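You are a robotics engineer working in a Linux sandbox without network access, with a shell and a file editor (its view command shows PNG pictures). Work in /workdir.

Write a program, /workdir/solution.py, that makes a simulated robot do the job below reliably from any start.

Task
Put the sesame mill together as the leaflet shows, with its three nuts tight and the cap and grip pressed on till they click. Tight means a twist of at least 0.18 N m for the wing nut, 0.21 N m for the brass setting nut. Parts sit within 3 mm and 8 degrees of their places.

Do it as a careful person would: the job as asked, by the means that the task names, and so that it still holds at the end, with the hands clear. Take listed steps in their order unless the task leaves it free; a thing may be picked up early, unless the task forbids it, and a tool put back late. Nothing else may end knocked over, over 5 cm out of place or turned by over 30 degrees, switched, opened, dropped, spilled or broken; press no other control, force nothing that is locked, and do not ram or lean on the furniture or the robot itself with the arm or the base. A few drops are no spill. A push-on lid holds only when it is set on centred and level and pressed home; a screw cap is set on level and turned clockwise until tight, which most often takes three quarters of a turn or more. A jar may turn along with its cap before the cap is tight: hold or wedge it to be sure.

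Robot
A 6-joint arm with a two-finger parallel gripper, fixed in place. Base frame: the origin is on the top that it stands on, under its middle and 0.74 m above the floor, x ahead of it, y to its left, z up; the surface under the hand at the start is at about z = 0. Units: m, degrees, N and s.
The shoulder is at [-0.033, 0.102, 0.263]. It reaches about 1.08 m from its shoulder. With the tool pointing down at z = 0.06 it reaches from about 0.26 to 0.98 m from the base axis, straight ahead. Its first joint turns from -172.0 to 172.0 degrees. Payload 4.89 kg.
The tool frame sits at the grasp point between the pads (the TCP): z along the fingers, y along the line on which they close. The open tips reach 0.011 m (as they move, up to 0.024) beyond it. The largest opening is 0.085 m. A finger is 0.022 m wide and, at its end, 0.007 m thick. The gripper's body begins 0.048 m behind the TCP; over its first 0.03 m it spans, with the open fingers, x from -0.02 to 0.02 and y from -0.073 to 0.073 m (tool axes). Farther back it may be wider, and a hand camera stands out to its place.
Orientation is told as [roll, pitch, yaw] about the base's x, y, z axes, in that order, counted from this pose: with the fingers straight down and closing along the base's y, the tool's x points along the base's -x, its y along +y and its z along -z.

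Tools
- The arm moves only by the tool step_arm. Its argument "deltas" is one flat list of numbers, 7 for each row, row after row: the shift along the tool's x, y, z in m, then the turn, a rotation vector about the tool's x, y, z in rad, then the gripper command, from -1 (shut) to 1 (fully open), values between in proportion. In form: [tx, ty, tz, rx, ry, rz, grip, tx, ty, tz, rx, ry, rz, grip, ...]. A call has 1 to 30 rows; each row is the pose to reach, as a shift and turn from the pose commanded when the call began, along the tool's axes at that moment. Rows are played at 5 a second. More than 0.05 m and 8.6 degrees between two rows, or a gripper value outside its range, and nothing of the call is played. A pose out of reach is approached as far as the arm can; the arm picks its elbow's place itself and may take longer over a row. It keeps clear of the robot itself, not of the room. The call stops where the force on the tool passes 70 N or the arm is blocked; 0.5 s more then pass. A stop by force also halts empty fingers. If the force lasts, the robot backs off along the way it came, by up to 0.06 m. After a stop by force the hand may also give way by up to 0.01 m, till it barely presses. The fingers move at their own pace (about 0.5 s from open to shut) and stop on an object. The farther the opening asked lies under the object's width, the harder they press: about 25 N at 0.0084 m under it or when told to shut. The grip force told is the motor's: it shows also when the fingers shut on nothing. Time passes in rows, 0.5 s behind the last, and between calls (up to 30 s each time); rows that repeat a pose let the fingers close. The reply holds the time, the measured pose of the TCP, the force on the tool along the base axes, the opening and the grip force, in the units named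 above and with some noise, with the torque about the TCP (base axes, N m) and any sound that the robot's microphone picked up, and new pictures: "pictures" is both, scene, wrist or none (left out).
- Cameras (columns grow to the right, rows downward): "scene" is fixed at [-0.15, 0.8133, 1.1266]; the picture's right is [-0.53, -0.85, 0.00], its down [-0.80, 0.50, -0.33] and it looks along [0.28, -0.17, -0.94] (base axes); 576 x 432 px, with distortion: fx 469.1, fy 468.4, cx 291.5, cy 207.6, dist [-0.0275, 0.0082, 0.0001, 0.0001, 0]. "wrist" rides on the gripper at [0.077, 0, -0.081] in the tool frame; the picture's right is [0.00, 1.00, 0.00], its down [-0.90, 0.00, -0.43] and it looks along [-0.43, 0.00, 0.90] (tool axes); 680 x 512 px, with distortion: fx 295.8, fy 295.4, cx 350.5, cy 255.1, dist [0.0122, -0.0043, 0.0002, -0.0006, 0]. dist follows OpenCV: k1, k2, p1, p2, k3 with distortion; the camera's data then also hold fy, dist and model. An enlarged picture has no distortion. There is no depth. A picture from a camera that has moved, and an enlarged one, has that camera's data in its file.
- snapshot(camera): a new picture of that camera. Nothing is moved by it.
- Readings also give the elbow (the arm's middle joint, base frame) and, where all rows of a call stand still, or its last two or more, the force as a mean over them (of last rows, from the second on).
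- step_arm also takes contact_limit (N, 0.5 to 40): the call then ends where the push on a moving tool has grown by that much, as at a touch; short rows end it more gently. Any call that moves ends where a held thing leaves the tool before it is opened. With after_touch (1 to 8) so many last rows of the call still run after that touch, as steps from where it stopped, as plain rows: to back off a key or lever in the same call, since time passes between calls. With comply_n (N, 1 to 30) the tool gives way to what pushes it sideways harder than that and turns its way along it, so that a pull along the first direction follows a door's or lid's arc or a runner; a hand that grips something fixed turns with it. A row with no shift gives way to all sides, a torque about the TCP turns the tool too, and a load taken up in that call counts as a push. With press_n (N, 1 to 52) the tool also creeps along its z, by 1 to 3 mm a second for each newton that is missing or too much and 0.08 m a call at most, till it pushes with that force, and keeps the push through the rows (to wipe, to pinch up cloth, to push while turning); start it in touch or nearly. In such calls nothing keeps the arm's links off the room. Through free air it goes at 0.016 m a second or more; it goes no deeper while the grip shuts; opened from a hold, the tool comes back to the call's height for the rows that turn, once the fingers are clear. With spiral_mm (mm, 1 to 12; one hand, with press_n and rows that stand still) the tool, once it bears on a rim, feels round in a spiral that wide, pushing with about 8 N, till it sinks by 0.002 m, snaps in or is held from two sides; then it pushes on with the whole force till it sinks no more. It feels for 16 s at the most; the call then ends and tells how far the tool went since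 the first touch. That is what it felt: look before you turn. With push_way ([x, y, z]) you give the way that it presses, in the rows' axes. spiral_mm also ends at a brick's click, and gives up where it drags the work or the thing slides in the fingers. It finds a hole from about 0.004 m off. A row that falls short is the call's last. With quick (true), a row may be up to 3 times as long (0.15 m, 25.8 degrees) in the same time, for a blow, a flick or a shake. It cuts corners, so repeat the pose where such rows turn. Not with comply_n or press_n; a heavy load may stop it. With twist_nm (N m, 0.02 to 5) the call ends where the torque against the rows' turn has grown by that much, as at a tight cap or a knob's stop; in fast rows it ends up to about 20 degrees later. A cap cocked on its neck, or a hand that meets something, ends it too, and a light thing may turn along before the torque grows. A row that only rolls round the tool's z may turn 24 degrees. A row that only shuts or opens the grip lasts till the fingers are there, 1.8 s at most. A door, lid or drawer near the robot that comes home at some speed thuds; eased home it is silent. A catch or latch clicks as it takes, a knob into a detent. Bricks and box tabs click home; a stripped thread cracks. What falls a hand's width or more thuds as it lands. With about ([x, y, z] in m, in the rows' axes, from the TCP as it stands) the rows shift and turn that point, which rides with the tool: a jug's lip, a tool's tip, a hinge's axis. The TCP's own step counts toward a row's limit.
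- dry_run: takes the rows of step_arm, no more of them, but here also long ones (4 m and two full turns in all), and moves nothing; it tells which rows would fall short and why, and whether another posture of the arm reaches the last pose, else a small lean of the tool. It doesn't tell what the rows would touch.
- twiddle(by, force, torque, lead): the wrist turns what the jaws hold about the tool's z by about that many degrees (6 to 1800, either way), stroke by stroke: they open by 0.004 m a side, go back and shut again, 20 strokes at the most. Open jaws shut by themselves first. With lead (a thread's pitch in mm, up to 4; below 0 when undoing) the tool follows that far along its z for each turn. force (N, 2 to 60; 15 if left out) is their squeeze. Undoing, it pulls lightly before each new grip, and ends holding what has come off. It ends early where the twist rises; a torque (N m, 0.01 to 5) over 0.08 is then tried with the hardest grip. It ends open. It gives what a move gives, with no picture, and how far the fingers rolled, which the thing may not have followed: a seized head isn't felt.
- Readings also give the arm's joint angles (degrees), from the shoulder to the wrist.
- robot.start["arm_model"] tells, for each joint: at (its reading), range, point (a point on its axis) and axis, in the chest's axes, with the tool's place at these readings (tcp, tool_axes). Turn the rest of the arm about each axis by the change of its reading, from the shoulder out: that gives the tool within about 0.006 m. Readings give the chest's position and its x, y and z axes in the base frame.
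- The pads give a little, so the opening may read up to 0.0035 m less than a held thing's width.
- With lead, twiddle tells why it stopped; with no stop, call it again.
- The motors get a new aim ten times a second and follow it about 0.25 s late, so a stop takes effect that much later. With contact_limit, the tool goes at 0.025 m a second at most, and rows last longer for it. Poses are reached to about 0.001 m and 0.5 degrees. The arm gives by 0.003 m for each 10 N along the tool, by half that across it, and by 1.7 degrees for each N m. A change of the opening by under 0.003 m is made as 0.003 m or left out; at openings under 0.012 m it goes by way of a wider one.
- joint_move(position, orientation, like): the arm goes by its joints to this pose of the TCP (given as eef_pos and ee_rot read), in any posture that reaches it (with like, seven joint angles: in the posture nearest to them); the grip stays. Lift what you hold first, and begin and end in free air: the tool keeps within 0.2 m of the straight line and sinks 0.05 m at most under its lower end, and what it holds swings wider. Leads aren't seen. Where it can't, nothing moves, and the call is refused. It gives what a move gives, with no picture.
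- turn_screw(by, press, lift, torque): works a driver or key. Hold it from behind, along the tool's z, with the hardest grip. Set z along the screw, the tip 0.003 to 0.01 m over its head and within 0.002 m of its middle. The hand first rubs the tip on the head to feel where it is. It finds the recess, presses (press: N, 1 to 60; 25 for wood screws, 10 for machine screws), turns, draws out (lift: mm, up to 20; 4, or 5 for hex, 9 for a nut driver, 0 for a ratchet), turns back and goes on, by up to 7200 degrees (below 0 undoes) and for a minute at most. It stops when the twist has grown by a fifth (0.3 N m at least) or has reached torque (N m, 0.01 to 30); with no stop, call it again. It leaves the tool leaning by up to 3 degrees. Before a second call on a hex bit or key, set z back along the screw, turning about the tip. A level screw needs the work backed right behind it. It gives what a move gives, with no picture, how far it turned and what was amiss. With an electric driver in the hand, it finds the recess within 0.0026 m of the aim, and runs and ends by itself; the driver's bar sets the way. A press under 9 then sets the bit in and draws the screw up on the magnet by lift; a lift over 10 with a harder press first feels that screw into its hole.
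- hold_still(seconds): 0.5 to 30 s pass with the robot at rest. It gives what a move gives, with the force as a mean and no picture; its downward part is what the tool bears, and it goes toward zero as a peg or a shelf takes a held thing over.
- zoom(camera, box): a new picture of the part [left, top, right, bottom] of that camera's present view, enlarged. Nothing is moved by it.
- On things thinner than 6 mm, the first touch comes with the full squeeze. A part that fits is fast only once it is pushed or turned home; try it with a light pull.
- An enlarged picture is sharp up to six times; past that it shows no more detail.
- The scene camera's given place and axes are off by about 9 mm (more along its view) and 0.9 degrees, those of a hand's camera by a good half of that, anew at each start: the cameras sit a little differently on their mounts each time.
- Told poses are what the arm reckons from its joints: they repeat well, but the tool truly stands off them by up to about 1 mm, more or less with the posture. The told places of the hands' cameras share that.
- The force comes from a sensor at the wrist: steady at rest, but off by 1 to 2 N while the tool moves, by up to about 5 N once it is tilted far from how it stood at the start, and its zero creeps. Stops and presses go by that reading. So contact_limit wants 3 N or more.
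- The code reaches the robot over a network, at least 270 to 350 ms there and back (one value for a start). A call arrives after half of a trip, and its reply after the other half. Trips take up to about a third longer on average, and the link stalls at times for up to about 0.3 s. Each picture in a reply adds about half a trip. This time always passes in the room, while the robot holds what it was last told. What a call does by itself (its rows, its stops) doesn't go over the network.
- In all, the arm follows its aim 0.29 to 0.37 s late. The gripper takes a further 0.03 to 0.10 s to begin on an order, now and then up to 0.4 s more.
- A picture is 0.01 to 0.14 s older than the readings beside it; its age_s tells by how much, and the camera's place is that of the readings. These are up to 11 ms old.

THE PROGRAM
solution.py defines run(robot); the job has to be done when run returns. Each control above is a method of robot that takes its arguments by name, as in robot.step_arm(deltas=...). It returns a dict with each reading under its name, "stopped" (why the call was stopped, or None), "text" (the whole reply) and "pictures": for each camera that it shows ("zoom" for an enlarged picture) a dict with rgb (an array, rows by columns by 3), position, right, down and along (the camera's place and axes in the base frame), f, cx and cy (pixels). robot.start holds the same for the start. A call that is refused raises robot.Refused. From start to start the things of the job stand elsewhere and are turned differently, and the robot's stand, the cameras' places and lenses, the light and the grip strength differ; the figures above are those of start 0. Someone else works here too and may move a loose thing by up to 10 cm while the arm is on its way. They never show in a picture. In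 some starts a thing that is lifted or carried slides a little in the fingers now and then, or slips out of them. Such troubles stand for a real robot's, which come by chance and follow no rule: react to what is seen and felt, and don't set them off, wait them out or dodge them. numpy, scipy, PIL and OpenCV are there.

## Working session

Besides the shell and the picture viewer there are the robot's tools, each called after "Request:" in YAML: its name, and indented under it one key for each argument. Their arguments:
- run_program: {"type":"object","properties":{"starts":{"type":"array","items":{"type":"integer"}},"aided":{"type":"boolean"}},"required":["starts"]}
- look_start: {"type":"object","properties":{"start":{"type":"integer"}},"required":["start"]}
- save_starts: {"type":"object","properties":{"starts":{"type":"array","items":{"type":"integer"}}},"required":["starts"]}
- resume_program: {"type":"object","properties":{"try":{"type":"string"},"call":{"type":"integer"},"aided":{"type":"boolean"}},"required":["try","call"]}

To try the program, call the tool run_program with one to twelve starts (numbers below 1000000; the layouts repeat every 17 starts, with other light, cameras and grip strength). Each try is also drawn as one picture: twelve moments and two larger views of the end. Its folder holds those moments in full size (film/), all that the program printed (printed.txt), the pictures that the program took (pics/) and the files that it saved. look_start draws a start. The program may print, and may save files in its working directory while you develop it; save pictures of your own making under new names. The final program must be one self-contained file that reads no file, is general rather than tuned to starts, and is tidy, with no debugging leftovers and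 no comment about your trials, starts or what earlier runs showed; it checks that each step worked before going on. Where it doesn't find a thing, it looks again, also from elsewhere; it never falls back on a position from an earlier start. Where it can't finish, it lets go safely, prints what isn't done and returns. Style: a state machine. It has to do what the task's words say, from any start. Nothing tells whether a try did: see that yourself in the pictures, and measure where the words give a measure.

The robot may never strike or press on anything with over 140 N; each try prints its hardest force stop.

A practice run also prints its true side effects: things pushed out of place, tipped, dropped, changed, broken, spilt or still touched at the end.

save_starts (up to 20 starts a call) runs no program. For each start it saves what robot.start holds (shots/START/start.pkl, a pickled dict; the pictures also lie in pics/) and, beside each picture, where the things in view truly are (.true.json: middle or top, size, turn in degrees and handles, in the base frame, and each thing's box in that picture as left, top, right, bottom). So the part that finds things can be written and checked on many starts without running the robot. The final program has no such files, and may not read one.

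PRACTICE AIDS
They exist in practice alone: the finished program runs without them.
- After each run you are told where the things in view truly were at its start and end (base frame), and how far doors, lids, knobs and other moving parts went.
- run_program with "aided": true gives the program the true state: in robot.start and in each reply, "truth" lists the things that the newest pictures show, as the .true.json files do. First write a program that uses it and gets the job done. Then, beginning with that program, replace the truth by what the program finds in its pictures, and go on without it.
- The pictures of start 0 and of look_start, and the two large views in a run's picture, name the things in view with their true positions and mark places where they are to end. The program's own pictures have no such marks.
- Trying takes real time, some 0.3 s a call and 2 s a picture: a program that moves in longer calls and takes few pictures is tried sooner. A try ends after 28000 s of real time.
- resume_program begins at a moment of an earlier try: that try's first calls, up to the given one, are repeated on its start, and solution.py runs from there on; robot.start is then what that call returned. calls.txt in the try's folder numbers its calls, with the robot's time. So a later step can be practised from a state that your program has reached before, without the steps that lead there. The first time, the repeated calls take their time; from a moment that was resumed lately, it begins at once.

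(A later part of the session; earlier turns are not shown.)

```bash
cd /workdir; sed -n 340,412p src/a_geom.py; sed -n 1,32p src/b_vision.py; cat src/c_arm.py
```

```text
    shape = Shape(0.9, 180).lathe([(7, 0), (7, 11)], bore=3.3).ring(6.8, 11).ring(3.9, 11)
    for side in (-1, 1):
        shape.block(6 * side, 12 * side, -1.7, 1.7, 3, 11).block(11 * side, 17 * side, -1.7, 1.7, 9, 19)
        shape.outline(oblong(11.4 * side, 16.2 * side, -1.5, 1.5), 19)
        for edge in (-1.6, 1.6):
            shape.line((7.2 * side, edge, 11.6), (11.2 * side, edge, 18.6))
    rim = [(7, 1.4), (11.8, 3), (16.9, 12), (15.8, 18.8)]
    for side, edge, ((x0, z0), (x1, z1)) in product((-1, 1), (-1.6, 1.6), zip(rim, rim[1:])):
        shape.whole.line((x0 * side, edge, z0), (x1 * side, edge, z1))
    return shape


def hopper_shape():
    shape = Shape(3.0).lathe([(25.5, 0), (25.5, 12), (45, 32)], bore=[(22.7, 12), (42, 32)], silhouette=False)
    return shape.ring(45, 32).ring(42, 32).ring(22.7, 12)


def crank_shape():
    """Its frame lies under the hub, with the arm along +x."""
    end = (CRANK_THROW, 0)
    shape = Shape(1.6, 360).lathe([(14, 0), (14, 12)], bore=8).block(13, 63, -7, 7, 2, 10)
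    shape.lathe([(10.5, 0), (10.5, 12)], at=end).lathe([(3.8, 12), (3.8, 24)], at=end, silhouette=False)
    shape.ring(13.8, 11.9).ring(10.3, 11.9, at=end).outline(hexagon(15.3), 11.9)
    shape.line((15, -6.6, 9.6), (61, -6.6, 9.6)).line((15, 6.6, 9.6), (61, 6.6, 9.6))
    for side in (-1, 1):
        shape.whole.line((15, 6.6 * side, 2.2), (61, 6.6 * side, 2.2))
        shape.whole.line((CRANK_THROW + 3.8 * side, 0, 13), (CRANK_THROW + 3.8 * side, 0, 23), weight=3)
    return shape


def cap_shape():
    shape = Shape(1.0).lathe([(8, 0), (8, 10), (7.2, 13.5), (4, 16)], bore=[(4.2, 9), (0, 9.1)])
    return shape.ring(4, 16).ring(7.9, 10).ring(7.9, 0.1)


def grip_shape():
    shape = Shape(1.5).lathe([(10.5, 0), (10.5, 13), (13.4, 23), (13.4, 28), (9.6, 35)], bore=[(4.2, 13), (0, 13.1)])
    shape.ring(9.6, 35).ring(13.4, 25).ring(10.4, 0.1).whole.ring(10.4, 13)
    return shape


def setting_nut_shape():
    shape = Shape(1.8).lathe([(9, 0), (9, 4)], silhouette=False).lathe([(15.9, 4), (15.9, 14)], bore=4.4)
    return shape.ring(15.7, 13.9).ring(4.9, 13.8).ring(15.8, 4.1)


MILL = mill_shape()
SHAPES = {
    'drawer': drawer_shape(), 'bush': ring_shape(8, 4.3, 13), 'disc': disc_shape(), 'runner': runner_shape(),
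    'housing': housing_shape(), 'spacer': ring_shape(8, 3.3, 12), 'wing nut': wing_nut_shape(),
    'hopper': hopper_shape(), 'crank': crank_shape(), 'collar': ring_shape(11, 4.4, 8),
    'nut': setting_nut_shape(), 'cap': cap_shape(), 'grip': grip_shape()}


def tip_reach(gap):
    """How far the fingertips stand beyond the TCP at this opening."""
    return np.sqrt(57.15 ** 2 - (gap / 2 - 6) ** 2) - 32.85


@lru_cache(maxsize=64)
def hand_shape(gap, whole=True):
    """The fingers at this opening in the tool frame; whole adds the body, the camera and the wrist."""
    shape, tip, half = Shape(3.0), tip_reach(gap), gap / 2
    for side in (-1, 1):
        shape.block(-11, 11, half * side, (half + 7.5) * side, tip - 38, tip)
        shape.block(-11, 11, half * side, (half + 14) * side, tip - 38, tip - 12)
        shape.block(-19, 19, half * side, (half + 31) * side, tip - 62, tip - 36)
        shape.block(-19, 19, 8 * side, (48 + gap / 3.4) * side, -52, -38)
        shape.block(-20, 20, 0, (62.5 + gap / 8.1) * side, -100, -48)
    if whole:
        shape.block(-38, 38, -38, 38, -150, -78).block(-62, 60, -22, 22, -150, -100)
        shape.block(55, 100, -24, 24, -125, -80).block(-55, 55, -55, 55, -300, -150)
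    return shape

# ---------------------------------------------------------------- seeing

CAMERA_MOUNT = shift(76.9, 0, -81.8) @ turn(y=-25.47) @ turn(z=90)
CAMERA_SIZE, CAMERA_CENTRE, CAMERA_FOCAL = np.array([680, 512]), np.array([350.5, 255.1]), 295.8
FINE_REACHES = 1.5, 0.8, 0.5

# Tints are log(red / green) and log(blue / green), counted from those of the table.
TINTS = {'table': (0, 0), 'wood': (0.065, -0.13), 'brass': (-0.03, -0.42), 'grey': (-0.18, 0.26), 'red': (0.72, 0.19),
         'blue': (-0.5, 0.67), 'orange': (0.4, -0.45), 'green': (-0.7, 0.1)}


def colour_miss(tint, colour):
    """How much farther the tint lies from this colour than from the nearest one."""
    return length(tint - TINTS[colour]) - length(tint - list(TINTS.values())).min()


def camera_pose(picture):
    pose = shift(*np.multiply(picture['position'], 1000))
    axes = np.array([picture['right'], picture['down'], picture['along']], float).T
    pose[:3, :3] = Rotation.from_matrix(axes).as_matrix()
    return pose


class View:
    """A picture from the hand's camera, with the pose of the tool and the opening at that moment."""

    def __init__(self, picture, tool_position, gap, mount):
        self.rgb, self.gap, self.mount = picture['rgb'], gap, mount
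        self.focal, self.centre = picture['f'], np.array([picture['cx'], picture['cy']])
        self.tool = camera_pose(picture) @ inverse(CAMERA_MOUNT)
        self.tool[:3, 3] = tool_position

# ---------------------------------------------------------------- moving

FIRST_AXIS, SHOULDER_HEIGHT, WRIST_OFFSET = np.array([60.0, 0, 0]), 263.0, 133.7
UPPER_ARM, FOREARM, WRIST_LINK, WRIST_TO_TCP, ARM_RADIUS = 425.0, 392.0, 100.0, 242.0, 60.0
SHUT, FULL_OPENING, ROLL_LIMIT, FOLD_LIMIT, HOVER, TRAVEL_HEIGHT = 0.0, 85.0, 168.0, 48.0, 55.0, 250.0


class Setback(Exception):
    """A step did not go as it should."""


def posture(tool):
    """For a pose of the tool: the first joint, the last joint, and the way from the shoulder to the wrist."""
    wrist = tool[:3, 3] - WRIST_TO_TCP * tool[:3, 2] - FIRST_AXIS
    first = bearing(wrist) - np.degrees(np.arcsin(min(WRIST_OFFSET / length(wrist[:2]), 1)))
    across = heading(first + 90)
    outward = np.cross(tool[:3, 2], across)
    outward /= length(outward) + 1e-9
    roll = np.degrees(np.arctan2(tool[:3, 1] @ outward, -tool[:3, 0] @ outward))
    return first, roll, wrist - WRIST_LINK * outward - WRIST_OFFSET * across - SHOULDER_HEIGHT * UP


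def wrist_roll(start, goal):
    """About how far the tool rolls between two poses, going the way round that the last joint allows."""
    (first0, roll0, _), (first1, roll1, _) = posture(start), posture(goal)
    return roll1 - roll0 - wrap(first1 - first0)


def upper_arm_rise(way):
    """The upper arm's angle over the level, for this way from the shoulder to the wrist."""
    stretch = length(way)
    bend = (UPPER_ARM ** 2 + stretch ** 2 - FOREARM ** 2) / (2 * UPPER_ARM * stretch)
    return np.arcsin(way[2] / stretch) + np.arccos(np.clip(bend, -1, 1))


def reach_error(tool):
    """0 where the arm has room for this pose; 1 where it is too far out, -1 where it is too near the robot."""
    first, _, way = posture(tool)
    if length(way) > UPPER_ARM + FOREARM - 12:
        return 1
    return -1 if way @ heading(first) < 0 or length(way) < 163 or np.degrees(upper_arm_rise(way)) > 103 else 0


def forearm(tool):
    """Points along the middle of the forearm and the wrist's housings, for this pose of the tool."""
    first, _, way = posture(tool)
    shoulder, rise, across = FIRST_AXIS + SHOULDER_HEIGHT * UP, upper_arm_rise(way), heading(first + 90)
    elbow, end = shoulder + UPPER_ARM * (np.cos(rise) * heading(first) + np.sin(rise) * UP), shoulder + way
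    bend, wrist = end + WRIST_OFFSET * across, carry(tool, (0, 0, -WRIST_TO_TCP))
    return np.vstack([np.linspace(elbow, end, 14), np.linspace(end - 30 * across, bend, 6), np.linspace(bend, wrist, 4)])


def wrist_is_free(tool):
    """Whether the last joint is within its range, and the hand is not folded against the forearm."""
    first, roll, _ = posture(tool)
    return abs(roll) < ROLL_LIMIT and abs(tool[:3, 2] @ heading(first + 90)) < np.sin(np.radians(FOLD_LIMIT))


def reachable(tool):
    return reach_error(tool) == 0 and wrist_is_free(tool)


def within_reach(tool):
    """The pose, moved toward or away from the robot until the arm has room to spare."""
    outward = heading(bearing(tool[:3, 3] - FIRST_AXIS))
    for _ in range(60):
        error = reach_error(shift(*(10 * outward)) @ tool) + reach_error(shift(*(-10 * outward)) @ tool)
        if not error:
            break
        tool = shift(*(-5 * np.sign(error) * outward)) @ tool
    return tool


def hand_at(position, yaw, lean=0.0, toward=0.0):
    """The tool with its fingers down, or leaning so that they point toward that bearing."""
    return shift(*position) @ turn(*(heading(toward - 90) * lean)) @ turn(z=yaw) @ FINGERS_DOWN


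def swing_between(one, other):
    """The rotation vector that takes one direction into the other."""
    swing = np.cross(one, other)
    return swing * np.degrees(np.arctan2(length(swing), one @ other)) / (length(swing) + 1e-12)


def way(start, goal, level=False):
    """Waypoints from one pose in free air to another, over everything on the table; level keeps a held part so."""
    def climb(pose):
        reach = length((pose[:3, 3] - FIRST_AXIS)[:2])
        inward = heading(bearing(pose[:3, 3] - FIRST_AXIS)) * (np.clip(reach, 500, 720) - reach)
        top, lean = shift(*inward) @ raised(pose, max(TRAVEL_HEIGHT - pose[2, 3], 0)), swing_between(pose[:3, 2], -UP)
        straight = [turned_about(top[:3, 3], *lean) @ top] if length(lean) > 35 and not level else []
        return [within_reach(raised(pose, max(115 - pose[2, 3], 0))), top, *straight]

    up, down = climb(start), climb(goal)[::-1]
    swing = -wrist_roll(up[-1], down[0])
    swing += wrap(yaw_of(goal @ inverse(start)) - swing)
    parts = np.linspace(0, 1, int(abs(swing) / 23.5) + 2)[1:-1] if level else []
    across = [within_reach(shift(*((1 - part) * up[-1] + part * down[0])[:3, 3]) @ turn(z=swing * part)
                           @ shift(*-start[:3, 3]) @ start) for part in parts]
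    return [*up, *across, *down, goal]


def clearance(tool, gap, cloud):
    return hand_shape(round(gap)).distance(carry(inverse(tool), cloud))


def room(tool, gap, cloud):
    """How clear hand and arm stay on the way down to this pose; below 0 where it can't get there."""
    if not (reachable(tool) and reachable(raised(tool, HOVER)) and abs(posture(tool)[1]) < ROLL_LIMIT - 6):
        return -1.0
    near, links = cloud[length(cloud[:, :2] - tool[:2, 3]) < 290], forearm(tool)
    by_the_arm = min(cdist(links, cloud[cloud[:, 2] > 45]).min(), links[:, 2].min() - 45) - ARM_RADIUS
    return min(by_the_arm, *(clearance(raised(tool, height), gap, near) for height in (0, 20, 45)))


class Arm:
    """The robot's controls, with the commanded pose kept track of."""

    def __init__(self, robot):
        self.robot, self.mount, self.clicks = robot, CAMERA_MOUNT, 0
        self._read(robot.start)
        self.aim, self.opening, self.exact = self.pose, self.gap, False

    def _read(self, reply):
        self.reply, self.stopped = reply, reply['stopped']
        self.pose = shift(*np.multiply(reply['eef_pos'], 1000))
        self.pose[:3, :3] = Rotation.from_euler('xyz', reply['ee_rot'], degrees=True).as_matrix()
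        self.pose = self.pose @ FINGERS_DOWN
        self.gap = reply['finger_gap'] * 1000
        self.force, self.twist = np.array(reply['contact_force']), -self.pose[:3, 2] @ reply['torque']
        self.clicks += sum(line.startswith('heard') and ('snap' in line or 'click' in line)
                           for line in reply['text'].splitlines())

    def _deltas(self, poses, openings):
        deltas = []
        for pose, opening in zip(poses, openings):
            step = inverse(self.aim) @ pose
            deltas += [*step[:3, 3] / 1000, *np.radians(turn_vector(step)),
                       np.clip(2 * opening / FULL_OPENING - 1, -1, 1)]
        return [float(value) for value in deltas]

    def play(self, poses, openings=None, **options):
        """One call through these poses; tells whether it ran to its end."""
        openings = [self.opening] * len(poses) if openings is None else openings
        self._read(self.robot.step_arm(deltas=self._deltas(poses, openings), **options))
        self.opening = openings[-1]
        fell_short = 'out of reach' in self.reply['text']
        if fell_short or 'press_n' in options:
            self.aim = self.pose
        else:
            self.aim = poses[-1] if self.stopped is None else self._nearest([self.aim, *poses])
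        ended = self.stopped is None and not fell_short
        self.exact &= ended and 'press_n' not in options
        return ended

    def _nearest(self, poses):
        """The place on the way through these poses that the tool has got to."""
        way = [start @ shift(*(part * step[:3, 3])) @ turn(*(part * turn_vector(step)))
               for start, step in ((start, inverse(start) @ end) for start, end in zip(poses, poses[1:]))
               for part in np.linspace(0, 1, 25)]
        return min(way, key=lambda pose: np.sum(((pose - self.pose) * (57, 57, 57, 1)) ** 2))

    def route(self, start, goal, step):
        """Poses on the straight way to goal."""
        swing, expected = swing_between(start[:3, 2], goal[:3, 2]), wrist_roll(start, goal)
        roll = expected + wrap(yaw_of(inverse(turn(*swing) @ start) @ goal) - expected)
        way = goal[:3, 3] - start[:3, 3]
        only_rolls = length(way) < 0.01 and length(swing) < 0.01
        turning = np.hypot(roll, length(swing)) / (20 if only_rolls else 8)
        count = int(np.ceil(max(length(way) / step, turning, 1)))
        origin = shift(*-start[:3, 3]) @ start
        return [shift(*(start[:3, 3] + way * part)) @ turn(*(swing * part)) @ origin @ turn(z=roll * part)
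                for part in np.arange(1, count + 1) / count]

    def move(self, *goals, opening=None, step=45.0, rest=0, **options):
        """Goes through the goals on straight lines; tells whether it got there."""
        poses, start = [], self.aim
        for goal in goals:
            poses, start = poses + self.route(start, goal, step), goal
        poses += [start] * rest
        if opening is not None:
            self.opening = opening
        calls = -(-len(poses) // 30)
        size = -(-len(poses) // calls)
        return all(self.play(poses[first:first + size], **options) for first in range(0, len(poses), size))

    def go(self, *goals, roughly=False, **options):
        """A move through free air; roughly lets it end where the arm's reach does."""
        if not self.move(*goals, **options) and (self.stopped or not roughly):
            raise Setback('the arm was stopped on its way: ' + str(self.stopped or 'out of reach'))

    def can_go(self, *goals):
        """Asks the robot whether it can follow the straight lines through these goals."""
        poses, start = [], self.aim
        for goal in goals:
            way = self.route(start, goal, 45.0)
            if not all(map(wrist_is_free, way)):
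                return False
            poses, start = poses + way[:0:-8][::-1] + way[:len(way) == 1], goal
        return 'fall short' not in self.robot.dry_run(deltas=self._deltas(poses, [self.opening] * len(poses)))['text']

    def sync(self):
        """In free air: makes the commanded pose exactly known again after a stop."""
        if not self.exact:
            angles = Rotation.from_matrix((self.aim @ FINGERS_DOWN)[:3, :3]).as_euler('xyz', degrees=True)
            with suppress(self.robot.Refused):
                self._read(self.robot.joint_move(position=(self.aim[:3, 3] / 1000).tolist(),
                                                 orientation=angles.tolist(), like=self.reply['joint angles']))
                self.exact = self.stopped is None

    def land(self, goal):
        """Comes to rest at goal; the joints stick in short moves, so a miss is mended by a new run-up."""
        self.go(goal, rest=2)
        for attempt in range(3):
            if apart(self.pose, goal) < 0.5:
                return
            aside = shift(*(heading(bearing(goal[:3, 3] - FIRST_AXIS) + 60 + 120 * attempt) * 7 + 3 * UP)) @ goal
            self.go(aside, aside, goal, rest=3)

    def wait(self, seconds=0.5):
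        self._read(self.robot.hold_still(seconds=seconds))

    def set_opening(self, opening):
        self.play([self.aim] * 2, [opening] * 2)

    def look(self, point=None, radius=None):
        """A picture of what lies within radius of point; of the camera's whole field if they are left out."""
        low, high = np.zeros(2), CAMERA_SIZE
        if point is not None:
            local = carry(inverse(self.pose @ self.mount), point)
            depth = max(local[2], 30.0)
            half = np.minimum(max(CAMERA_FOCAL * radius / depth, 43) * CAMERA_SIZE / CAMERA_SIZE[1], CAMERA_SIZE / 2)
            middle = np.clip(local[:2] / depth * CAMERA_FOCAL + CAMERA_CENTRE, half, CAMERA_SIZE - half)
            low, high = middle - half, middle + half
        reply = self.robot.zoom(camera='wrist', box=[int(value) for value in (*low, *high)])
        return View(reply['pictures']['zoom'], self.pose[:3, 3], self.gap, self.mount)
```

```bash
cd /workdir; cat src/d_scene.py src/e_parts.py
```

```text
# ---------------------------------------------------------------- the bench

def green_spots(rgb, camera, focal, centre):
    """Where on the table the large green patches of a picture lie, the largest first."""
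    red, green, blue = cv2.split(cv2.GaussianBlur(rgb, (0, 0), 1).astype(np.float32) + 4)
    mask = ((green > 1.3 * red) & (green > 1.03 * blue)).astype(np.uint8)
    _, _, stats, middles = cv2.connectedComponentsWithStats(cv2.morphologyEx(mask, cv2.MORPH_OPEN, np.ones((3, 3))))
    spots = []
    for area, middle in sorted(zip(stats[1:, cv2.CC_STAT_AREA], map(tuple, middles[1:])), reverse=True):
        ray = camera[:3, :3] @ (*((middle - centre) / focal), 1)
        depth = (35 - camera[2, 3]) / min(ray[2], -1e-3)
        spot = camera[:3, 3] + depth * ray
        if area * (depth / focal) ** 2 > 2500 and 250 < length(spot[:2]) < 1000:
            spots.append(spot)
    return spots


def calibrate(views, mill):
    """The mill's pose and the camera's true mount, from pictures of the mill at different turns of the wrist."""
    marks = np.array([(x, y, DECK_TOP) for x in (-45, 55) for y in (-80, 80)])
    pixels = [view.project(carry(fit([view], MILL, mill, 24, 3, rise=5)[0], marks)) for view in views]
    leeway = np.array([20, 20, 0.02, 5, 6, 6, 6, 1, 1, 1])

    def model(n):
        return shift(*n[:3]) @ mill @ turn(z=n[3]), CAMERA_MOUNT @ shift(*n[4:7]) @ turn(*n[7:])

    def residuals(n):
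        pose, mount = model(n)
        return np.r_[np.ravel([view.project(carry(pose, marks), mount) - seen for view, seen in zip(views, pixels)]),
                     n / leeway]

    rough = least_squares(residuals, np.zeros(10), loss='soft_l1', f_scale=2).x
    for view in views:
        view.mount = model(rough)[1]
    numbers, share = refine(views, MILL, lambda n: model(rough + n), leeway, (2.5, 1.5, 0.8, 0.6))
    return *model(rough + numbers), share


def leaflet_shape():
    """A board that leans back; its frame lies at the middle of its front edge."""
    shape = Shape(3.0)
    for z in range(0, 265, 15):
        shape.block(z / 2, 193, -210, 210, z, z + 15)
    return shape


LEAFLET = leaflet_shape()
# Where a loose part may come to lie, in the mill's frame: the height, and the ranges of x and y.
TABLE = 0.0, (-380, 300), (-520, 520)
FLOORS = [TABLE, (PLATE_TOP, (-124, 64), (-60, 60)), (DECK_TOP, (-50, 58), (-DECK_SIDE, DECK_SIDE))]


def find_leaflet(view, mill, table_tint):
    """Where the leaflet stands behind the mill: the place with paper within its outline and wood round it."""
    rim = [(y, 8) for y in range(-195, 196, 15)] + [(y, z) for y in (-202, 202) for z in range(15, 90, 10)]
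    within = np.array([(0.6 * z, y, z) for y, z in rim])
    without = np.array([(-8, y, 0) if z == 8 else (0.6 * z, y * 1.1, z) for y, z in rim])
    shifts = np.stack(np.meshgrid(np.arange(70, 300, 6), np.arange(-240, 240, 8), 0), -1).reshape(-1, 1, 3)

    def paper(points, yaw):
        tints = view.tints(carry(mill, carry(turn(z=yaw), points) + shifts)) - table_tint
        return np.nan_to_num(np.clip((tints[..., 1] - tints[..., 0]) / 0.22 - 1, -1, 1)).sum(1)

    yaws = np.arange(-20, 21, 2)
    scores = np.array([paper(within, yaw) - paper(without, yaw) for yaw in yaws])
    turned, shifted = np.unravel_index(scores.argmax(), scores.shape)
    return mill @ upright(*shifts[shifted, 0], yaws[turned])


class Bench:
    """What is known of where things are, and the looking that finds it out."""

    def __init__(self, arm, parts):
        self.arm, self.parts = arm, parts
        self.mill = self.leaflet = self.table_tint = None

    def solids(self, but=None):
        return [(MILL, self.mill)] + [(part.shape, part.pose) for part in self.parts
                                      if part is not but and part.pose is not None]

    def cloud(self, but=None):
        """Points on all that the hand must not touch."""
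        slope = [(z / 2 - 6, y, z) for y in range(-220, 221, 10) for z in range(0, 271, 10)]
        return np.vstack([carry(self.leaflet, slope)] + [carry(pose, shape.cloud) for shape, pose in self.solids(but)])

    def way_out(self, part):
        """The level shift that takes a part clear of the deck's overhang."""
        x, y, z = carry(inverse(self.mill) @ part.pose, part.shape.cloud).T
        under = np.max(DECK_SIDE + 6 - np.abs(y[(np.abs(x - 4) < 59) & (z < 46)]), initial=0.0)
        return self.mill[:3, 1] * np.sign(y.mean()) * (under if under < 40 else 0.0)

    def confirm(self, part):
        """Measures a loose part from near by; tells whether it stands about where it was."""
        view = self.arm.look(part.middle(), part.radius + 12)
        pose, share = fit([view], part.shape, part.pose, 6, 4, self.solids(but=part))
        DEBUG('confirm', part, view, part.pose, pose, (pose - part.pose)[:3, 3], share)
        if share > part.least_share:
            part.pose = pose
        return share > part.least_share

    def rise(self, height=TRAVEL_HEIGHT):
        """The commanded pose, raised to this height if it is lower."""
        return within_reach(shift(z=max(height - self.arm.aim[2, 3], 0)) @ self.arm.aim)

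    def look_down(self, point, yaw, height, radius=None):
        """A picture of a place from above it, or from as near there as the hand has room."""
        stand = within_reach(hand_at((*point[:2], height), yaw))
        while abs(posture(stand)[1]) > ROLL_LIMIT - 10:
            stand = stand @ turn(z=20)
        goals = [self.rise(), stand] if self.leaflet is None else way(self.arm.aim, self.clear_stand(stand))
        self.arm.go(*goals, roughly=True, opening=FULL_OPENING, rest=2)
        return self.arm.look(None if radius is None else point, radius)

    def clear_stand(self, stand):
        """The pose, moved up and toward the mill's front till nothing is near the hand."""
        cloud = self.cloud()
        for _ in range(20):
            if room(stand, FULL_OPENING, cloud) > 15 and carry(inverse(self.mill), stand[:3, 3])[0] < 200:
                return stand
            stand = within_reach(shift(*(-10 * self.mill[:3, 0] + 15 * UP * (stand[2, 3] < 300))) @ stand)
        return self.rise()

    def mill_guesses(self):
        """Places where the mill may be: what the fixed camera shows first, then all round the robot."""
        picture = self.arm.robot.snapshot(camera='scene')['pictures']['scene']
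        yield from green_spots(picture['rgb'], camera_pose(picture), picture['f'],
                               np.array([picture['cx'], picture['cy']]))[:3]
        for angle in (0, 35, -35, 70, -70):
            self.arm.go(self.rise(380))
            view = self.look_down(heading(bearing(self.arm.pose[:3, 3]) + angle) * 550, 0, 380)
            yield from green_spots(view.rgb, view.camera, view.focal, view.centre)[:2]

    def find_mill(self):
        for guess in self.mill_guesses():
            self.arm.go(self.rise(340))
            view = self.look_down(guess, bearing(guess) - 60, 340, 230)
            plan = Plan([view], shift(*guess[:2]), (-260, 260), (-260, 260), 2.0)
            for pose in plan.matches(MILL, shift(), 2):
                pose, share = fit([view], MILL, pose, 6, 2, rise=8)
                if share > 0.5 and self.measure_mill(shift(z=-pose[2, 3]) @ pose):
                    return
        raise Setback('the mill is not to be seen')

    def measure_mill(self, mill):
        middle, views = carry(mill, (-15, 0, 60)), []
        above = carry(mill, (0, 0, 235))
        straight = posture(hand_at(above, 0))[0]
        offsets = {150: (0, 0, 0), 90: (-50, 70, 0), 30: (-70, 0, 0), -30: (0, 0, -50), -90: (-50, -70, 0), -150: (0, 0, 0)}
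        stands = [hand_at(above, straight + angle) @ shift(*offset) for angle, offset in offsets.items()]
        stands.append(hand_at(carry(mill, (-110, 0, 230)), yaw_of(mill), 25, yaw_of(mill)))
        for stand in stands:
            self.arm.go(stand, rest=3)
            views.append(self.arm.look(middle, 100))
        self.mill, self.arm.mount, share = calibrate(views, mill)
        return share > 0.6

    def survey(self, yaw=0.0):
        """Finds the leaflet and the loose parts that stand upright; gives its pictures of the whole table."""
        places = [(-170, -310), (80, -310), (80, -105), (80, 105), (80, 310), (-170, 310), (-170, 105), (-170, -105)]
        yaw += yaw_of(self.mill)
        views = [self.look_down(carry(self.mill, (*place, 0)), yaw, 300, 175) for place in places]
        if self.leaflet is None:
            table = np.stack(np.meshgrid(np.arange(-280, 90, 10), np.arange(-400, 400, 10), 0), -1).reshape(-1, 3)
            self.table_tint = median_tint(views, carry(self.mill, table))
            view = self.look_down(carry(self.mill, (130, 0, 0)), yaw, 380)
            self.leaflet = find_leaflet(view, self.mill, self.table_tint)
        self.locate(views)
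        return views

    def locate(self, views):
        """Gives each loose part, the large ones first, the free place on the table where it matches best."""
        loose, plan = [part for part in self.parts if not part.mounted], Plan(views, self.mill, *TABLE[1:])
        for part in loose:
            part.pose = None
        for part in sorted(loose, key=lambda part: -part.radius):
            found = best_first(self.matches(part, part.shape, plan, [shift()], 8, 0.0))
            DEBUG_FOUND(part, found)
            if found and found[0].share > 0.55:
                part.pose = found[0].pose

    def matches(self, part, shape, plan, rests, count, colour_slack):
        """Places on a plan that have the part's colour, and its edges as it lies in one of the rests."""
        solids = self.solids(but=part)
        free = plan.free_cells([(LEAFLET, self.leaflet), *solids])
        for pose in [pose for rest in rests for pose in plan.matches(shape, rest, count, free)]:
            middle, body = part.middle(pose), carry(pose, part.shape.body)
            views = sorted(plan.views, key=lambda view: length(view.project(middle) - view.size / 2))[:3]
            views = [view for view in views if view.frames(view.project(middle))]
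            tint = median_tint(views, body[body[:, 2] >= np.quantile(body[:, 2], 0.6)], 0.4) if views else None
            if views and (tint is None or colour_miss(tint - self.table_tint, part.colour) <= colour_slack):
                squat = part.radius < 15 and yaw_period(shape, pose) > shape.period
                for angle in (0, 90) if squat else (0,):
                    yield match(views, shape, turned_about(middle, 0, 0, angle) @ pose, 1 + part.radius / 12, solids)

    def matches_near(self, part, views, middle, reach, count, cell):
        """The part's matches within reach of a place, on the table or on the mill and whichever way up."""
        found, middle = [], carry(inverse(self.mill), middle)
        for z, *ranges in FLOORS:
            xs, ys = (np.clip(span, mean - reach, mean + reach) for span, mean in zip(ranges, middle))
            if np.ptp(xs) and np.ptp(ys):
                plan = Plan(views, raised(self.mill, z), xs, ys, cell, part.radius)
                found += self.matches(part, part.shape.whole, plan, part.rests, count, 0.2)
        return best_first(found)

    def search(self, part, middle):
        """Looks for a part round a place, from two sides."""
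        yaw = posture(hand_at((*middle[:2], 300), 0))[0]
        self.hunt(part, [self.look_down(middle, yaw + side, 300, 175) for side in (-45, 45)], middle, 170)

    def hunt(self, part, views, middle, reach):
        """Examines the places that look most like the part in these pictures, till one of them holds it."""
        part.pose, tried = None, []
        found = self.matches_near(part, views, middle, reach, 4, 1.0)
        DEBUG_FOUND(part, found)
        for guess in [part.middle(guess.pose) for guess in found if guess.share > part.least_share - 0.1]:
            if part.pose is None and len(tried) < 3 and all(length((guess - old)[:2]) > part.radius for old in tried):
                tried.append(guess)
                part.pose = self.examine(part, guess)

    def examine(self, part, middle):
        """How the part lies at this place, seen from near by and three sides; None if it isn't there."""
        yaw, height = posture(hand_at(middle, 0))[0], middle[2] + 95 + part.radius / 2
        views = [self.look_down(middle, yaw + side, height, part.radius + 22) for side in (120, 0, -120)]
        return self.judge(part, views, middle)

    def judge(self, part, views, middle):
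        found = self.matches_near(part, views, middle, 8 + part.radius / 4, 1, max(0.5, part.radius / 50))
        DEBUG_FOUND(part, found)
        if not found:
            return None
        solids = self.solids(but=part)
        propped = best_first(match(views, part.shape.whole, guess.pose, 1, solids, rise=5, sway=10)
                             for guess in found[:2])[0]
        best = propped if propped.merit > 1.3 * found[0].merit else found[0]
        DEBUG('examine', part, views[1], found[0].pose, best.pose, [found[0].merit, propped.merit], best.share)
        return best.pose if best.share > part.least_share + 0.04 and best.merit > 0.1 else None

    def face_mill(self, side):
        """Goes to where the camera sees the mill aslant from the front, this far to its left."""
        yaw = yaw_of(self.mill)
        stand = hand_at(carry(self.mill, (-110, side, 215)), yaw, 25, yaw)
        if apart(self.arm.aim, stand) > 1:
            self.arm.go(self.rise(215), stand, opening=FULL_OPENING, rest=3)

    def off_seat(self, part, seat):
        """Measures how far a part in the mill is from its seat, along the way it goes in; None if it isn't there."""
        self.face_mill(part.seat[1, 3])
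        out = -self.mill[:3, 0] if part.kind == 'drawer' else UP
        view = self.arm.look(part.middle(seat) + 6 * out, part.radius + 14)
        solids = self.solids(but=part)
        poses = [shift(*(out * off)) @ seat @ stance for stance in part.stances for off in np.arange(-1, 20, 0.7)]
        pose = max(poses, key=lambda pose: edge_score(view, part.shape, pose, solids))

        def model(n):
            return shift(*(n[:3] + out * n[3])) @ pose @ turn(z=n[4]), None

        numbers, share = refine([view], part.shape, model, (0.1, 0.1, 0.1, 1.0, 5 if part.shape.period else 0.01),
                                solids=solids)
        pose = model(numbers)[0]
        DEBUG('seated', part, view, seat, pose, np.r_[(pose - seat)[:3, 3], yaw_of(inverse(seat) @ pose)], share)
        if share < part.least_share:
            return None
        part.pose = pose
        return (pose - seat)[:3, 3] @ out


# ---------------------------------------------------------------- the parts

ANY_SIDE, BY_THE_SIDES, BY_THE_ENDS = range(0, 360, 15), (90, 270), (0, 180)
OFF_THE_FLATS = [angle + half for angle in range(-45, 46, 15) for half in (0, 180)]


class Hold(NamedTuple):
    """A way to grip a part: tool is in the part's frame, width lies between the pads, a low cost is better."""
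    tool: np.ndarray
    width: float
    cost: float

    @property
    def opening(self):
        return min(max(self.width + 11, 16), FULL_OPENING)

    def corners(self):
        """The corners of the hand, shut on the part and open, in the tool frame."""
        return np.vstack([hand_shape(round(gap)).corners for gap in (self.width, self.opening)]).reshape(-1, 3)


def holds(width, floor, sides, leans=(0,), spot=(0, 0), cost=0.0):
    """Holds that close on a spot of a part from these sides, with no corner of a finger lower than floor.

    A lean over 0 raises the camera's side of the hand. Earlier leans are better.
    """
    def tips(lean):
        height = floor + 9 * np.sin(np.radians(abs(lean))) + abs(lean) / 25
        return shift(-lean / 12, 0, height) @ FINGERS_DOWN @ turn(y=lean)

    return [Hold(shift(*spot) @ turn(z=side - 90) @ tips(lean) @ shift(z=-tip_reach(width)), width, cost + 3 * rank)
            for rank, lean in enumerate(leans) for side in sides]


def drawer_holds():
    by_the_box = [holds(52, 12, BY_THE_SIDES, (0, 15), (x, 0), abs(x) / 10) for x in (0, -15, 15, 28)]
    by_a_wall = [holds(4, 22, BY_THE_SIDES, (0, 15), (x, y), 6 + abs(x) / 10) for x in (0, -25) for y in (-24, 24)]
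    return sum(by_the_box + by_a_wall, holds(14, 16, BY_THE_SIDES, (0, 15), (-61, 0), 8))


def hopper_holds():
    """They pinch its sloping wall."""
    return [Hold(turn(z=side) @ shift(32, 0, 20) @ turn(y=45) @ turn(z=half) @ FINGERS_DOWN @ shift(z=-tip_reach(2)), 3, 0)
            for side in ANY_SIDE for half in (-90, 90)]


def ring_holds(width, leans):
    """Low holds, and high ones for a ring that stands against the mill's plate."""
    return holds(width, 1.5, ANY_SIDE, leans) + holds(width, PLATE_TOP + 0.5, ANY_SIDE, (0, -10, 10), cost=15)


HOLDS = {
    'drawer': drawer_holds(),
    'bush': ring_holds(16, (30, 0, -20)),
    'disc': holds(56, 1.3, OFF_THE_FLATS, (30, 0, -20)) + holds(50, 1.3, BY_THE_SIDES, (0, -20), cost=4),
    'runner': holds(20, 35, ANY_SIDE, (0, 20, -20)),
    'housing': holds(44, 32.5, ANY_SIDE, (30, 0, -20)),
    'spacer': ring_holds(16, (0, 15, 26, -20)),
    'wing nut': holds(14, 2, BY_THE_SIDES, (0, 15, -15, 26)) + holds(34, 10, BY_THE_ENDS, (0, 15, -15), cost=12),
    'hopper': hopper_holds(),
    'crank': (holds(28, 1.5, BY_THE_SIDES, (0, 15, -15)) + holds(14, 1.5, BY_THE_SIDES, (0, 15, -15), (32, 0), 9)
              + holds(14, 1.5, BY_THE_SIDES, (0, 15, -15), (46, 0), 12)),
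    'collar': holds(22, 1.3, ANY_SIDE, (0, 15, -15, 26, -26)),
    'nut': ring_holds(32, (0, 15, -15, -26)),
    'cap': ring_holds(16, (0, 15, -15, -26)),
    'grip': holds(27, 14, ANY_SIDE, (0, 15, -15, 26, -26))}


def across(width, z, x=0.0, sides=range(0, 180, 30)):
    """Places where the pads can meet a part from two sides: frames that close along their y, and the width."""
    return [(upright(x, 0, z, side), width) for side in sides]


def through(height, x, y):
    return [(shift(x, y, height / 2) @ turn(x=90), height)]


PINCHES = {
    'drawer': (sum((across(52, z, x, [0]) for x in (-30, 0, 30) for z in (8, 26)), [])
               + through(34, 0, -20) + through(34, 0, 20)),
    'bush': across(16, 6.5), 'spacer': across(16, 6), 'collar': across(22, 4), 'cap': across(16, 5),
    'disc': across(50, 6, sides=[0]) + across(56, 6, sides=range(30, 151, 30)),
    'runner': across(20, 25) + across(20, 45) + across(56, 6),
    'housing': across(70, 20) + across(44, 38),
    'wing nut': across(34, 14, sides=[90]) + through(18.5, 0, 0),
    'hopper': across(51, 6),
    'crank': across(28, 6, 0, [0]) + across(14, 6, 32, [0]) + through(12, 0, -10) + through(12, 0, 10),
    'nut': across(32, 9),
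    'grip': across(27, 26) + across(21, 7)}
COLOURS = {'drawer': 'wood', 'grip': 'wood', 'bush': 'brass', 'nut': 'brass', 'housing': 'red', 'cap': 'red',
           'collar': 'blue'}
# The share of its edges that a close picture of a part has to show; wood and bright metal have soft ones.
LEAST_SHARES = {'drawer': 0.33, 'grip': 0.33, 'hopper': 0.33, 'crank': 0.38}


class Thread(NamedTuple):
    pitch: float
    travel: float  # how far over its seat the nut first takes the thread
    tight: float  # the twist in N m that it is given


THREADS = {'wing nut': Thread(1.0, 6.0, 0.31), 'nut': Thread(1.25, 7.5, 0.33)}
SNAP_TRAVEL = {'cap': 1.0, 'grip': 1.4}
# The ways in which a part may stand turned on its seat; the crank droops till its nut is tight.
STANCES = {'wing nut': [turn(z=angle) for angle in range(-90, 90, 6)],
           'disc': [turn(z=angle) for angle in range(-90, 90, 6)],
           'runner': [turn(z=angle) for angle in range(-30, 30, 5)],
           'crank': [turn(y=angle) for angle in range(0, 15, 2)]}

# The other ways in which a part may lie after a fall; a plain ring is the same either way up.
ON_SIDE, ON_OTHER_SIDE, ON_HEAD = turn(x=90), turn(x=-90), turn(x=180)
TUMBLES = {'drawer': [ON_SIDE, ON_OTHER_SIDE, ON_HEAD, turn(y=90)],
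           'bush': [ON_SIDE], 'spacer': [ON_SIDE], 'collar': [ON_SIDE],
           'disc': [ON_SIDE @ turn(z=roll) for roll in (0, 45, 90, 135)] + [ON_HEAD],
           'runner': [turn(x=110)],
           'housing': [ON_SIDE @ turn(z=roll) for roll in (-20, 0, 20)] + [turn(x=137), ON_HEAD],
           'wing nut': [ON_SIDE @ turn(z=roll) for roll in (-18, 18)] + [turn(x=120)],
           'hopper': [turn(x=58), ON_HEAD],
           'crank': [turn(y=2.8) @ ON_SIDE, turn(y=2.8) @ ON_OTHER_SIDE, turn(y=-8) @ ON_HEAD],
           'nut': [ON_SIDE, ON_HEAD],
           'cap': [ON_SIDE, turn(x=139), ON_HEAD],
           'grip': [turn(x=83), turn(x=146), ON_HEAD]}


class Part:
    """One part: where it belongs in the mill's frame, and where it is now in the base frame."""

    def __init__(self, name, kind, seat, entry):
        self.name, self.kind, self.seat = name, kind, seat
        self.entry = entry  # height of its foot where it first meets the mill
        self.shape, self.holds, self.colour = SHAPES[kind], HOLDS[kind], COLOURS.get(kind, 'grey')
        self.thread = THREADS.get(kind)
        self.travel = self.thread.travel if self.thread else SNAP_TRAVEL.get(kind, 0.0)
        self.stances = STANCES.get(kind, [turn()])
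        surface = np.vstack([self.shape.cloud, self.shape.points])
        self.rests = [raised(rest, -carry(rest, surface)[:, 2].min()) for rest in [turn(), *TUMBLES[kind]]]
        self.height = self.shape.bounds[1][2]
        self.least_share = LEAST_SHARES.get(kind, 0.48)
        self.pose, self.steps = None, 0
        self.mounted, self.fastened, self.done = False, not self.travel, False

    def middle(self, pose=None):
        return carry(self.pose if pose is None else pose, self.shape.middle)

    @property
    def radius(self):
        return length(np.subtract(*self.shape.bounds)) / 2

    def foot(self):
        return carry(self.pose, self.shape.cloud)[:, 2].min()

    def pinch_holds(self):
        """Holds with level jaws and any lean, whichever way up the part lies; a shallow one costs more."""
        for frame, width in PINCHES[self.kind]:
            at = self.pose @ frame
            slope = abs(at[2, 1])
            if slope < 0.27:
                level = hand_at(at[:3, 3] - UP * slope * width / 2, bearing(at[:3, 1]) - 90)
                width *= np.sqrt(1 - slope ** 2)
                for half, lean, off, depth in product((0, 180), range(-30, 61, 10), (-6, 0, 6), (1, 3, 6, 10)):
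                    tool = level @ turn(z=half) @ turn(y=lean) @ shift(off, 0, depth - tip_reach(width))
                    yield Hold(inverse(self.pose) @ tool, width, 9 / depth + abs(off) / 6 + abs(lean) / 40)


def leaflet_order():
    left, right = shift(y=STUD_OFFSET), shift(y=-STUD_OFFSET)
    return [
        Part('drawer', 'drawer', shift(z=PLATE_TOP), PLATE_TOP + 15),
        Part('brass bush', 'bush', shift(z=DECK_TOP), AXLE_TOP),
        Part('lower disc', 'disc', upright(0, 0, DECK_TOP, 90), AXLE_TOP),
        Part('runner', 'runner', upright(0, 0, 67, 91), AXLE_TOP),
        Part('housing', 'housing', upright(0, 0, DECK_TOP, 90), AXLE_TOP),
        Part('first spacer', 'spacer', right @ shift(z=62), STUD_TOP),
        Part('second spacer', 'spacer', left @ shift(z=62), STUD_TOP),
        Part('first wing nut', 'wing nut', right @ shift(z=74), STUD_TOP),
        Part('second wing nut', 'wing nut', left @ shift(z=74), STUD_TOP),
        Part('hopper', 'hopper', shift(z=86), AXLE_TOP),
        Part('crank', 'crank', upright(0, 0, 122, -90), AXLE_TOP),
        Part('blue collar', 'collar', shift(z=134), AXLE_TOP),
        Part('brass setting nut', 'nut', shift(z=142), AXLE_TOP),
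        Part('axle cap', 'cap', shift(z=160), AXLE_TOP),
        Part('crank grip', 'grip', shift(0, -CRANK_THROW, 134), 146.0)]
```

```bash
cd /workdir; cat src/f_hand.py src/g_fit.py
```

```text
# ---------------------------------------------------------------- picking and placing

def twins(pose, period):
    """The poses in which a part with this period looks the same as in this one."""
    return [pose @ turn(z=angle) for angle in range(0, 360, period or 15)]


def best_seat(seats, held, gap, cloud):
    """Of these poses for a held part, the one that leaves the hand most room, and that room."""
    tools = [seat @ inverse(held) for seat in seats]
    rooms = [room(tool, gap, cloud) for tool in tools]
    best = np.argmax([min(free, 8) - abs(posture(tool)[1]) / 200 for free, tool in zip(rooms, tools)])
    return seats[best], rooms[best]


def approach(tool):
    """Poses from over a hold down to it; the last stretch runs in the plane of the pads."""
    back = UP - tool[2, 1] * tool[:3, 1]
    near = shift(*(back / length(back) * (15 + 10 * abs(tool[2, 1])))) @ tool
    return [raised(near, HOVER - 15), near, tool]


def above_floor(part, holds):
    """Those of the holds in which the hand stays over what the part lies on."""
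    floor = part.foot() + 0.4
    return [hold for hold in holds if carry(part.pose @ hold.tool, hold.corners())[:, 2].min() > floor]


# Directions, in the tool frame, that may point up when a part is set down.
SLANTS = np.array([(turn(y=-lean) @ turn(x=side))[:3, 2] * -1
                   for lean in range(-35, 71, 5) for side in range(-50, 51, 10)])


def landing(part, hold, most_lean=71):
    """The pose over the origin in which a part in this hold is best let go, and what that costs.

    It should be as upright as it can, yet not have far to fall when the hand is just clear of the table.
    """
    held = inverse(hold.tool)
    ups = np.vstack([held[:3, 2], SLANTS])
    ups = ups[ups[:, 2] < -np.cos(np.radians(most_lean))]
    foot = (carry(held, part.shape.cloud) @ ups.T).min(0)
    lowest = np.minimum(foot, (hold.corners() @ ups.T).min(0) - 1)
    costs = np.degrees(np.arccos(np.clip(ups @ held[:3, 2], -1, 1))) / 6 + (foot - lowest) / 3 + 2 * ups[:, 2]
    best = costs.argmin()
    tool = shift(z=-lowest[best])
    tool[:3, :3] = Rotation.align_vectors([UP], [ups[best]])[0].as_matrix()
    return shift(*-part.middle(tool @ held)[:2]) @ tool @ held, costs[best]


class Hand:
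    """Takes parts up and brings them to their places."""

    def __init__(self, arm, bench):
        self.arm, self.bench = arm, bench
        self.hold = self.held = None  # how the part is gripped, and its pose in the tool frame

    def way_to(self, goal):
        level = self.hold is not None and abs(goal[2, 2] - self.arm.aim[2, 2]) < 0.05
        return way(self.arm.aim, goal, level)

    def travel(self, goal, **options):
        self.arm.sync()
        self.arm.go(*self.way_to(goal), rest=2, **options)

    def can_reach(self, tool):
        return self.arm.can_go(*self.way_to(approach(tool)[0]), tool)

    def plan_hold(self, part, seats):
        """The best hold for taking the part up and setting it on one of seats(hold); None if there is none."""
        cloud, ranked = self.bench.cloud(but=part), []
        for hold in above_floor(part, part.holds):
            tool = part.pose @ hold.tool
            free = room(tool, hold.opening, cloud)
            if free > 0.5:
                ranked.append((hold.cost - min(free, 12) + abs(posture(tool)[1]) / 100, hold))
        for _, hold in sorted(ranked, key=lambda entry: entry[0]):
            if (best_seat(seats(hold), inverse(hold.tool), hold.opening, cloud)[1] > 0.5
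                    and self.can_reach(part.pose @ hold.tool)):
                return hold
        return None

    def plan_shift(self, part):
        """The best hold for standing the part upright, or more nearly so, on a free place; None if there is none."""
        cloud, own = self.bench.cloud(but=part), carry(part.pose, part.shape.cloud)
        holds = [hold for hold in above_floor(part, part.pinch_holds())
                 if clearance(part.pose @ hold.tool, hold.width + 3, own) > 0.5
                 and all(clearance(tool, hold.opening, own) > 2 for tool in approach(part.pose @ hold.tool)[1:])]
        holds += above_floor(part, part.holds) if tilt_of(part.pose) < 20 or part.kind == 'hopper' else []
        for hold in sorted(holds, key=lambda hold: hold.cost + landing(part, hold)[1]):
            if room(part.pose @ hold.tool, hold.opening, cloud) > 1 and self.can_reach(part.pose @ hold.tool):
                return hold
        return None

    def hover(self, part, hold):
        self.travel(approach(part.pose @ hold.tool)[0], opening=hold.opening)

    def grasp(self, part, hold, slack=0.0):
        """Comes down from over the part and shuts the fingers on it; slack is how unsure its width is there."""
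        arm = self.arm
        arm.move(*approach(part.pose @ hold.tool), step=8, contact_limit=7, rest=2)
        if length((arm.aim - part.pose @ hold.tool)[:3, 3]) > 1.5:
            raise Setback(f'the fingers met something beside the {part.name}')
        self.held = inverse(arm.pose) @ part.pose
        self.held[1, 3] = inverse(hold.tool)[1, 3]
        arm.set_opening(SHUT)
        self.hold = hold._replace(width=np.clip(arm.gap, hold.width - slack, hold.width + slack))
        if not self.holding():
            raise Setback(f'the {part.name} is not between the pads')

    def lift(self, part):
        loose = raised(self.arm.aim, 4)
        clear = shift(*self.bench.way_out(part)) @ loose
        self.arm.go(loose, clear, raised(clear, 12), step=8)

    def holding(self):
        return self.hold is not None and self.hold.width - 2.5 < self.arm.gap < self.hold.width + 2

    def inspect(self, part):
        """Looks how the part sits between the pads; tells whether it still sits as it was taken."""
        view = self.arm.look(part.middle(self.arm.pose @ self.held), part.radius + 8)
        pose, across = view.tool @ self.held, view.tool[:3, 1]
        along = np.cross(across, UP)
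        along /= length(along)
        pivot = carry(view.tool, (0, 0, tip_reach(self.hold.width) - 4))

        def model(n):
            tilted = shift(*pivot) @ turn(*(across * n[3] + UP * n[4])) @ shift(*-pivot)
            return shift(*(along * n[0] + across * n[1] + UP * n[2])) @ tilted @ pose, None

        numbers, share = refine([view], part.shape, model, (1.0, 0.3, 0.1, 0.3, 1.0 if part.shape.period else 0.01))
        DEBUG('inspect', part, view, pose, model(numbers)[0], numbers, share)
        self.held = inverse(view.tool) @ model(numbers)[0]
        return share > part.least_share and abs(numbers[0]) < (2.5 if part.kind == 'hopper' else 1.2)

    def bring(self, part, goal):
        """Carries the part to this pose in free air."""
        self.travel(goal @ inverse(self.held))
        if not (self.holding() and self.inspect(part)):
            raise Setback(f'the {part.name} has moved in the fingers')
        self.arm.land(goal @ inverse(self.held))

    def height_over(self, seat):
        return (self.arm.pose @ self.held)[2, 3] - seat[2, 3]

    def lower(self, seat, limit=10):
        """Lowers the held part toward seat till it bears; tells how far over seat it then is."""
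        self.arm.move(raised(self.arm.aim, -self.height_over(seat) - 2.5), step=5, contact_limit=limit, rest=1)
        return self.height_over(seat)

    def insert(self, part, seat):
        """Lowers the held part onto seat; where it bears on a rim, it feels round for the way in."""
        arm = self.arm
        for twist in (0, 4, -8, 4):
            if self.lower(seat) < 2:
                return
            if twist and part.shape.period:
                axis = shift(*seat[:3, 3])
                arm.move(axis @ turn(z=twist) @ inverse(axis) @ raised(arm.aim, 1), rest=1)
            arm.play([arm.aim] * 2, press_n=8, spiral_mm=3, push_way=(-arm.aim[2, :3]).tolist())
            DEBUG_NOTE('spiral', part.name, round(self.height_over(seat), 1), arm.reply['text'])
        if self.lower(seat) > 2:
            raise Setback(f'the {part.name} does not go down')

    def release(self, part, height):
        """Lets go and rises till the TCP is this high."""
        part.pose = self.arm.pose @ self.held
        self.arm.set_opening(self.hold.opening)
        self.hold = self.held = None
        away = approach(self.arm.aim)[1]
        self.arm.go(away, step=8)
        self.arm.go(within_reach(raised(away, max(height - away[2, 3], 0))), step=25)

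    def free_places(self, part, pose, cloud):
        """The pose moved to places on the table, the clearest first, and turned as the part will be in the mill."""
        mill, period = self.bench.mill, part.shape.period or 15
        places = [carry(mill, (x, y, 0)) for x in range(-200, 41, 30) for y in range(-280, 241, 30)]
        places.sort(key=lambda place: length((place - self.arm.pose[:3, 3])[:2]) / 20
                    - min(length(cloud[:, :2] - place[:2]).min() - part.radius, 70))
        yaws = sorted(range(0, 360, 15), key=lambda yaw: abs(wrap(yaw + yaw_of(pose) - yaw_of(mill @ part.seat), period)))
        return [upright(*place[:2], 0, yaw) @ pose for place in places[:30] for yaw in yaws]

    def set_down(self, part):
        """Lets go of the held part on a free place of the table, as nearly upright as the hold allows."""
        arm, hold, cloud = self.arm, self.hold, self.bench.cloud(but=part)
        for most_lean in (71, 56, 41, 21):
            for pose in self.free_places(part, landing(part, hold, most_lean)[0], cloud):
                tool = pose @ hold.tool
                if abs(posture(tool)[1]) < 150 and room(tool, hold.opening, cloud) > 8 and self.can_reach(tool):
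                    self.travel(raised(tool, HOVER))
                    arm.move(raised(tool, -1), step=5, contact_limit=5, rest=1)
                    self.release(part, 120)
                    return
        raise Setback('there is no free place to set it down')


# ---------------------------------------------------------------- fastening

FIRM_TWIST = 0.26  # N m; more than either kind of nut has to have


def slide_in(hand, seat):
    """Sets the held drawer on the plate and slides it in as far as seat."""
    arm, start = hand.arm, hand.arm.pose @ hand.held
    arm.move(raised(arm.aim, 0.5 - hand.height_over(seat)), step=5, contact_limit=7, rest=1)
    if not arm.move(shift(*(seat - start)[:2, 3]) @ arm.aim, step=5, contact_limit=9, rest=1):
        raise Setback('the drawer does not enter its slot')
    hand.lower(seat, 5)


def push_home(hand, drawer):
    """Pushes the drawer to its stop, with a finger on either side of its handle."""
    arm, mill = hand.arm, hand.bench.mill

    def behind(x):
        return mill @ shift(x - 58.3, 0, PLATE_TOP + 17) @ FINGERS_DOWN @ turn(y=-20) @ shift(z=-tip_reach(22))

    start = behind((inverse(mill) @ drawer.pose)[0, 3] - 10)
    hand.travel(raised(start, 50), opening=22)
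    if not arm.move(start, step=6, contact_limit=7):
        raise Setback('the fingers met something behind the drawer')
    arm.move(behind(6), step=5, contact_limit=12)
    arm.go(behind(-30), raised(behind(-30), 60), step=15)


def screw(hand, nut, seat):
    """Runs a nut down its thread stroke by stroke, and tightens it; tells whether it is tight."""
    arm, thread, winged = hand.arm, nut.thread, nut.kind == 'wing nut'
    width, foot, yaw = nut.holds[0].width, max(nut.pose[2, 3], seat[2, 3]), yaw_of(nut.pose)
    lean, stroke = (7, 180) if winged else (0, 300)  # leaning keeps the knuckles off the axle

    def stand(yaw):
        toward_axle = bearing((hand.bench.mill - seat)[:3, 3])
        return hand_at((*seat[:2, 3], foot + 7), yaw, lean, toward_axle) @ shift(z=4 - tip_reach(width))

    def wound_back():
        """The place to grip from which the wrist has far to roll; a wing nut is taken between its wings."""
        if winged:
            return min(stand(yaw), stand(yaw + 180), key=lambda tool: abs(posture(tool)[1] + 75))
        return stand(posture(stand(0))[0] + 152)

    def roll(by, per_row, **options):
        parts = np.linspace(0, 1, int(np.ceil(by / per_row)) + 1)[1:]
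        return arm.play([arm.aim @ shift(z=thread.pitch * by * part / 360) @ turn(z=by * part)
                         for part in (*parts, 1)], **options)

    def grip():
        """Takes the nut, and tells the twist that the hand reads when it is free."""
        arm.sync()
        arm.move(wound_back(), step=7, contact_limit=8, rest=1)
        idle = arm.twist
        arm.set_opening(SHUT)
        if abs(arm.gap - width) > 2.5:
            raise Setback(f'the {nut.name} is not between the pads')
        return idle

    def let_go():
        arm.set_opening(width + 10)
        lift = 20 * winged
        arm.go(raised(arm.aim, lift), raised(wound_back(), lift), rest=1)

    def tighten(idle):
        """Turns on in small steps till the twist is reached, or it proves that the nut still runs free."""
        twists = [0.0]
        while max(twists) < thread.tight and len(twists) < (37 if max(twists) > 0.1 else 11):
            roll(3, 3)
            twists.append(arm.twist - idle)
        DEBUG_NOTE('tighten', nut.name, _, round(foot, 1), np.round(twists, 2), arm.gap)
        return max(twists)

    hand.travel(raised(wound_back(), 25), opening=width + 10)
    snug, twist = False, 0.0
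    for _ in range(int((nut.travel + 3) / thread.pitch * 2) + 8):
        idle, begun = grip(), posture(arm.pose)[1]
        if snug:
            snug, twist = False, tighten(idle)
        else:
            per_row = 12 if foot > seat[2, 3] + 1.5 else 7
            snug = not roll(min(stroke, 29 * per_row, ROLL_LIMIT - 3 - begun), per_row, twist_nm=0.09)
        foot = max(foot - thread.pitch * (posture(arm.pose)[1] - begun) / 360, seat[2, 3])
        yaw = yaw_of(arm.pose @ FINGERS_DOWN)
        if twist > FIRM_TWIST:
            break
        let_go()
    arm.set_opening(width + 12)
    arm.go(raised(arm.aim, 30), step=10)
    return twist > FIRM_TWIST


def press(hand, part, seat):
    """Presses on a part with the shut fingertips, harder and harder till it clicks or the push is at its limit."""
    arm, clicks = hand.arm, hand.arm.clicks
    top = part.pose[2, 3] + part.height
    over = hand_at((*seat[:2, 3], top + 6), yaw_of(hand.bench.mill)) @ shift(z=-tip_reach(SHUT))
    hand.travel(over, opening=SHUT)
    idle = arm.force[2]
    arm.move(raised(over, seat[2, 3] + part.height - top - 12), step=3, contact_limit=4)
    for _ in range(20):
        if arm.force[2] - idle > 52 or arm.clicks > clicks:
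            break
        arm.play([raised(arm.aim, -2)] * 2)
    DEBUG_NOTE('press', part.name, round(arm.force[2] - idle), arm.clicks - clicks, round(arm.pose[2, 3] - tip_reach(0), 1))
    arm.go(raised(over, 20), step=8)
```

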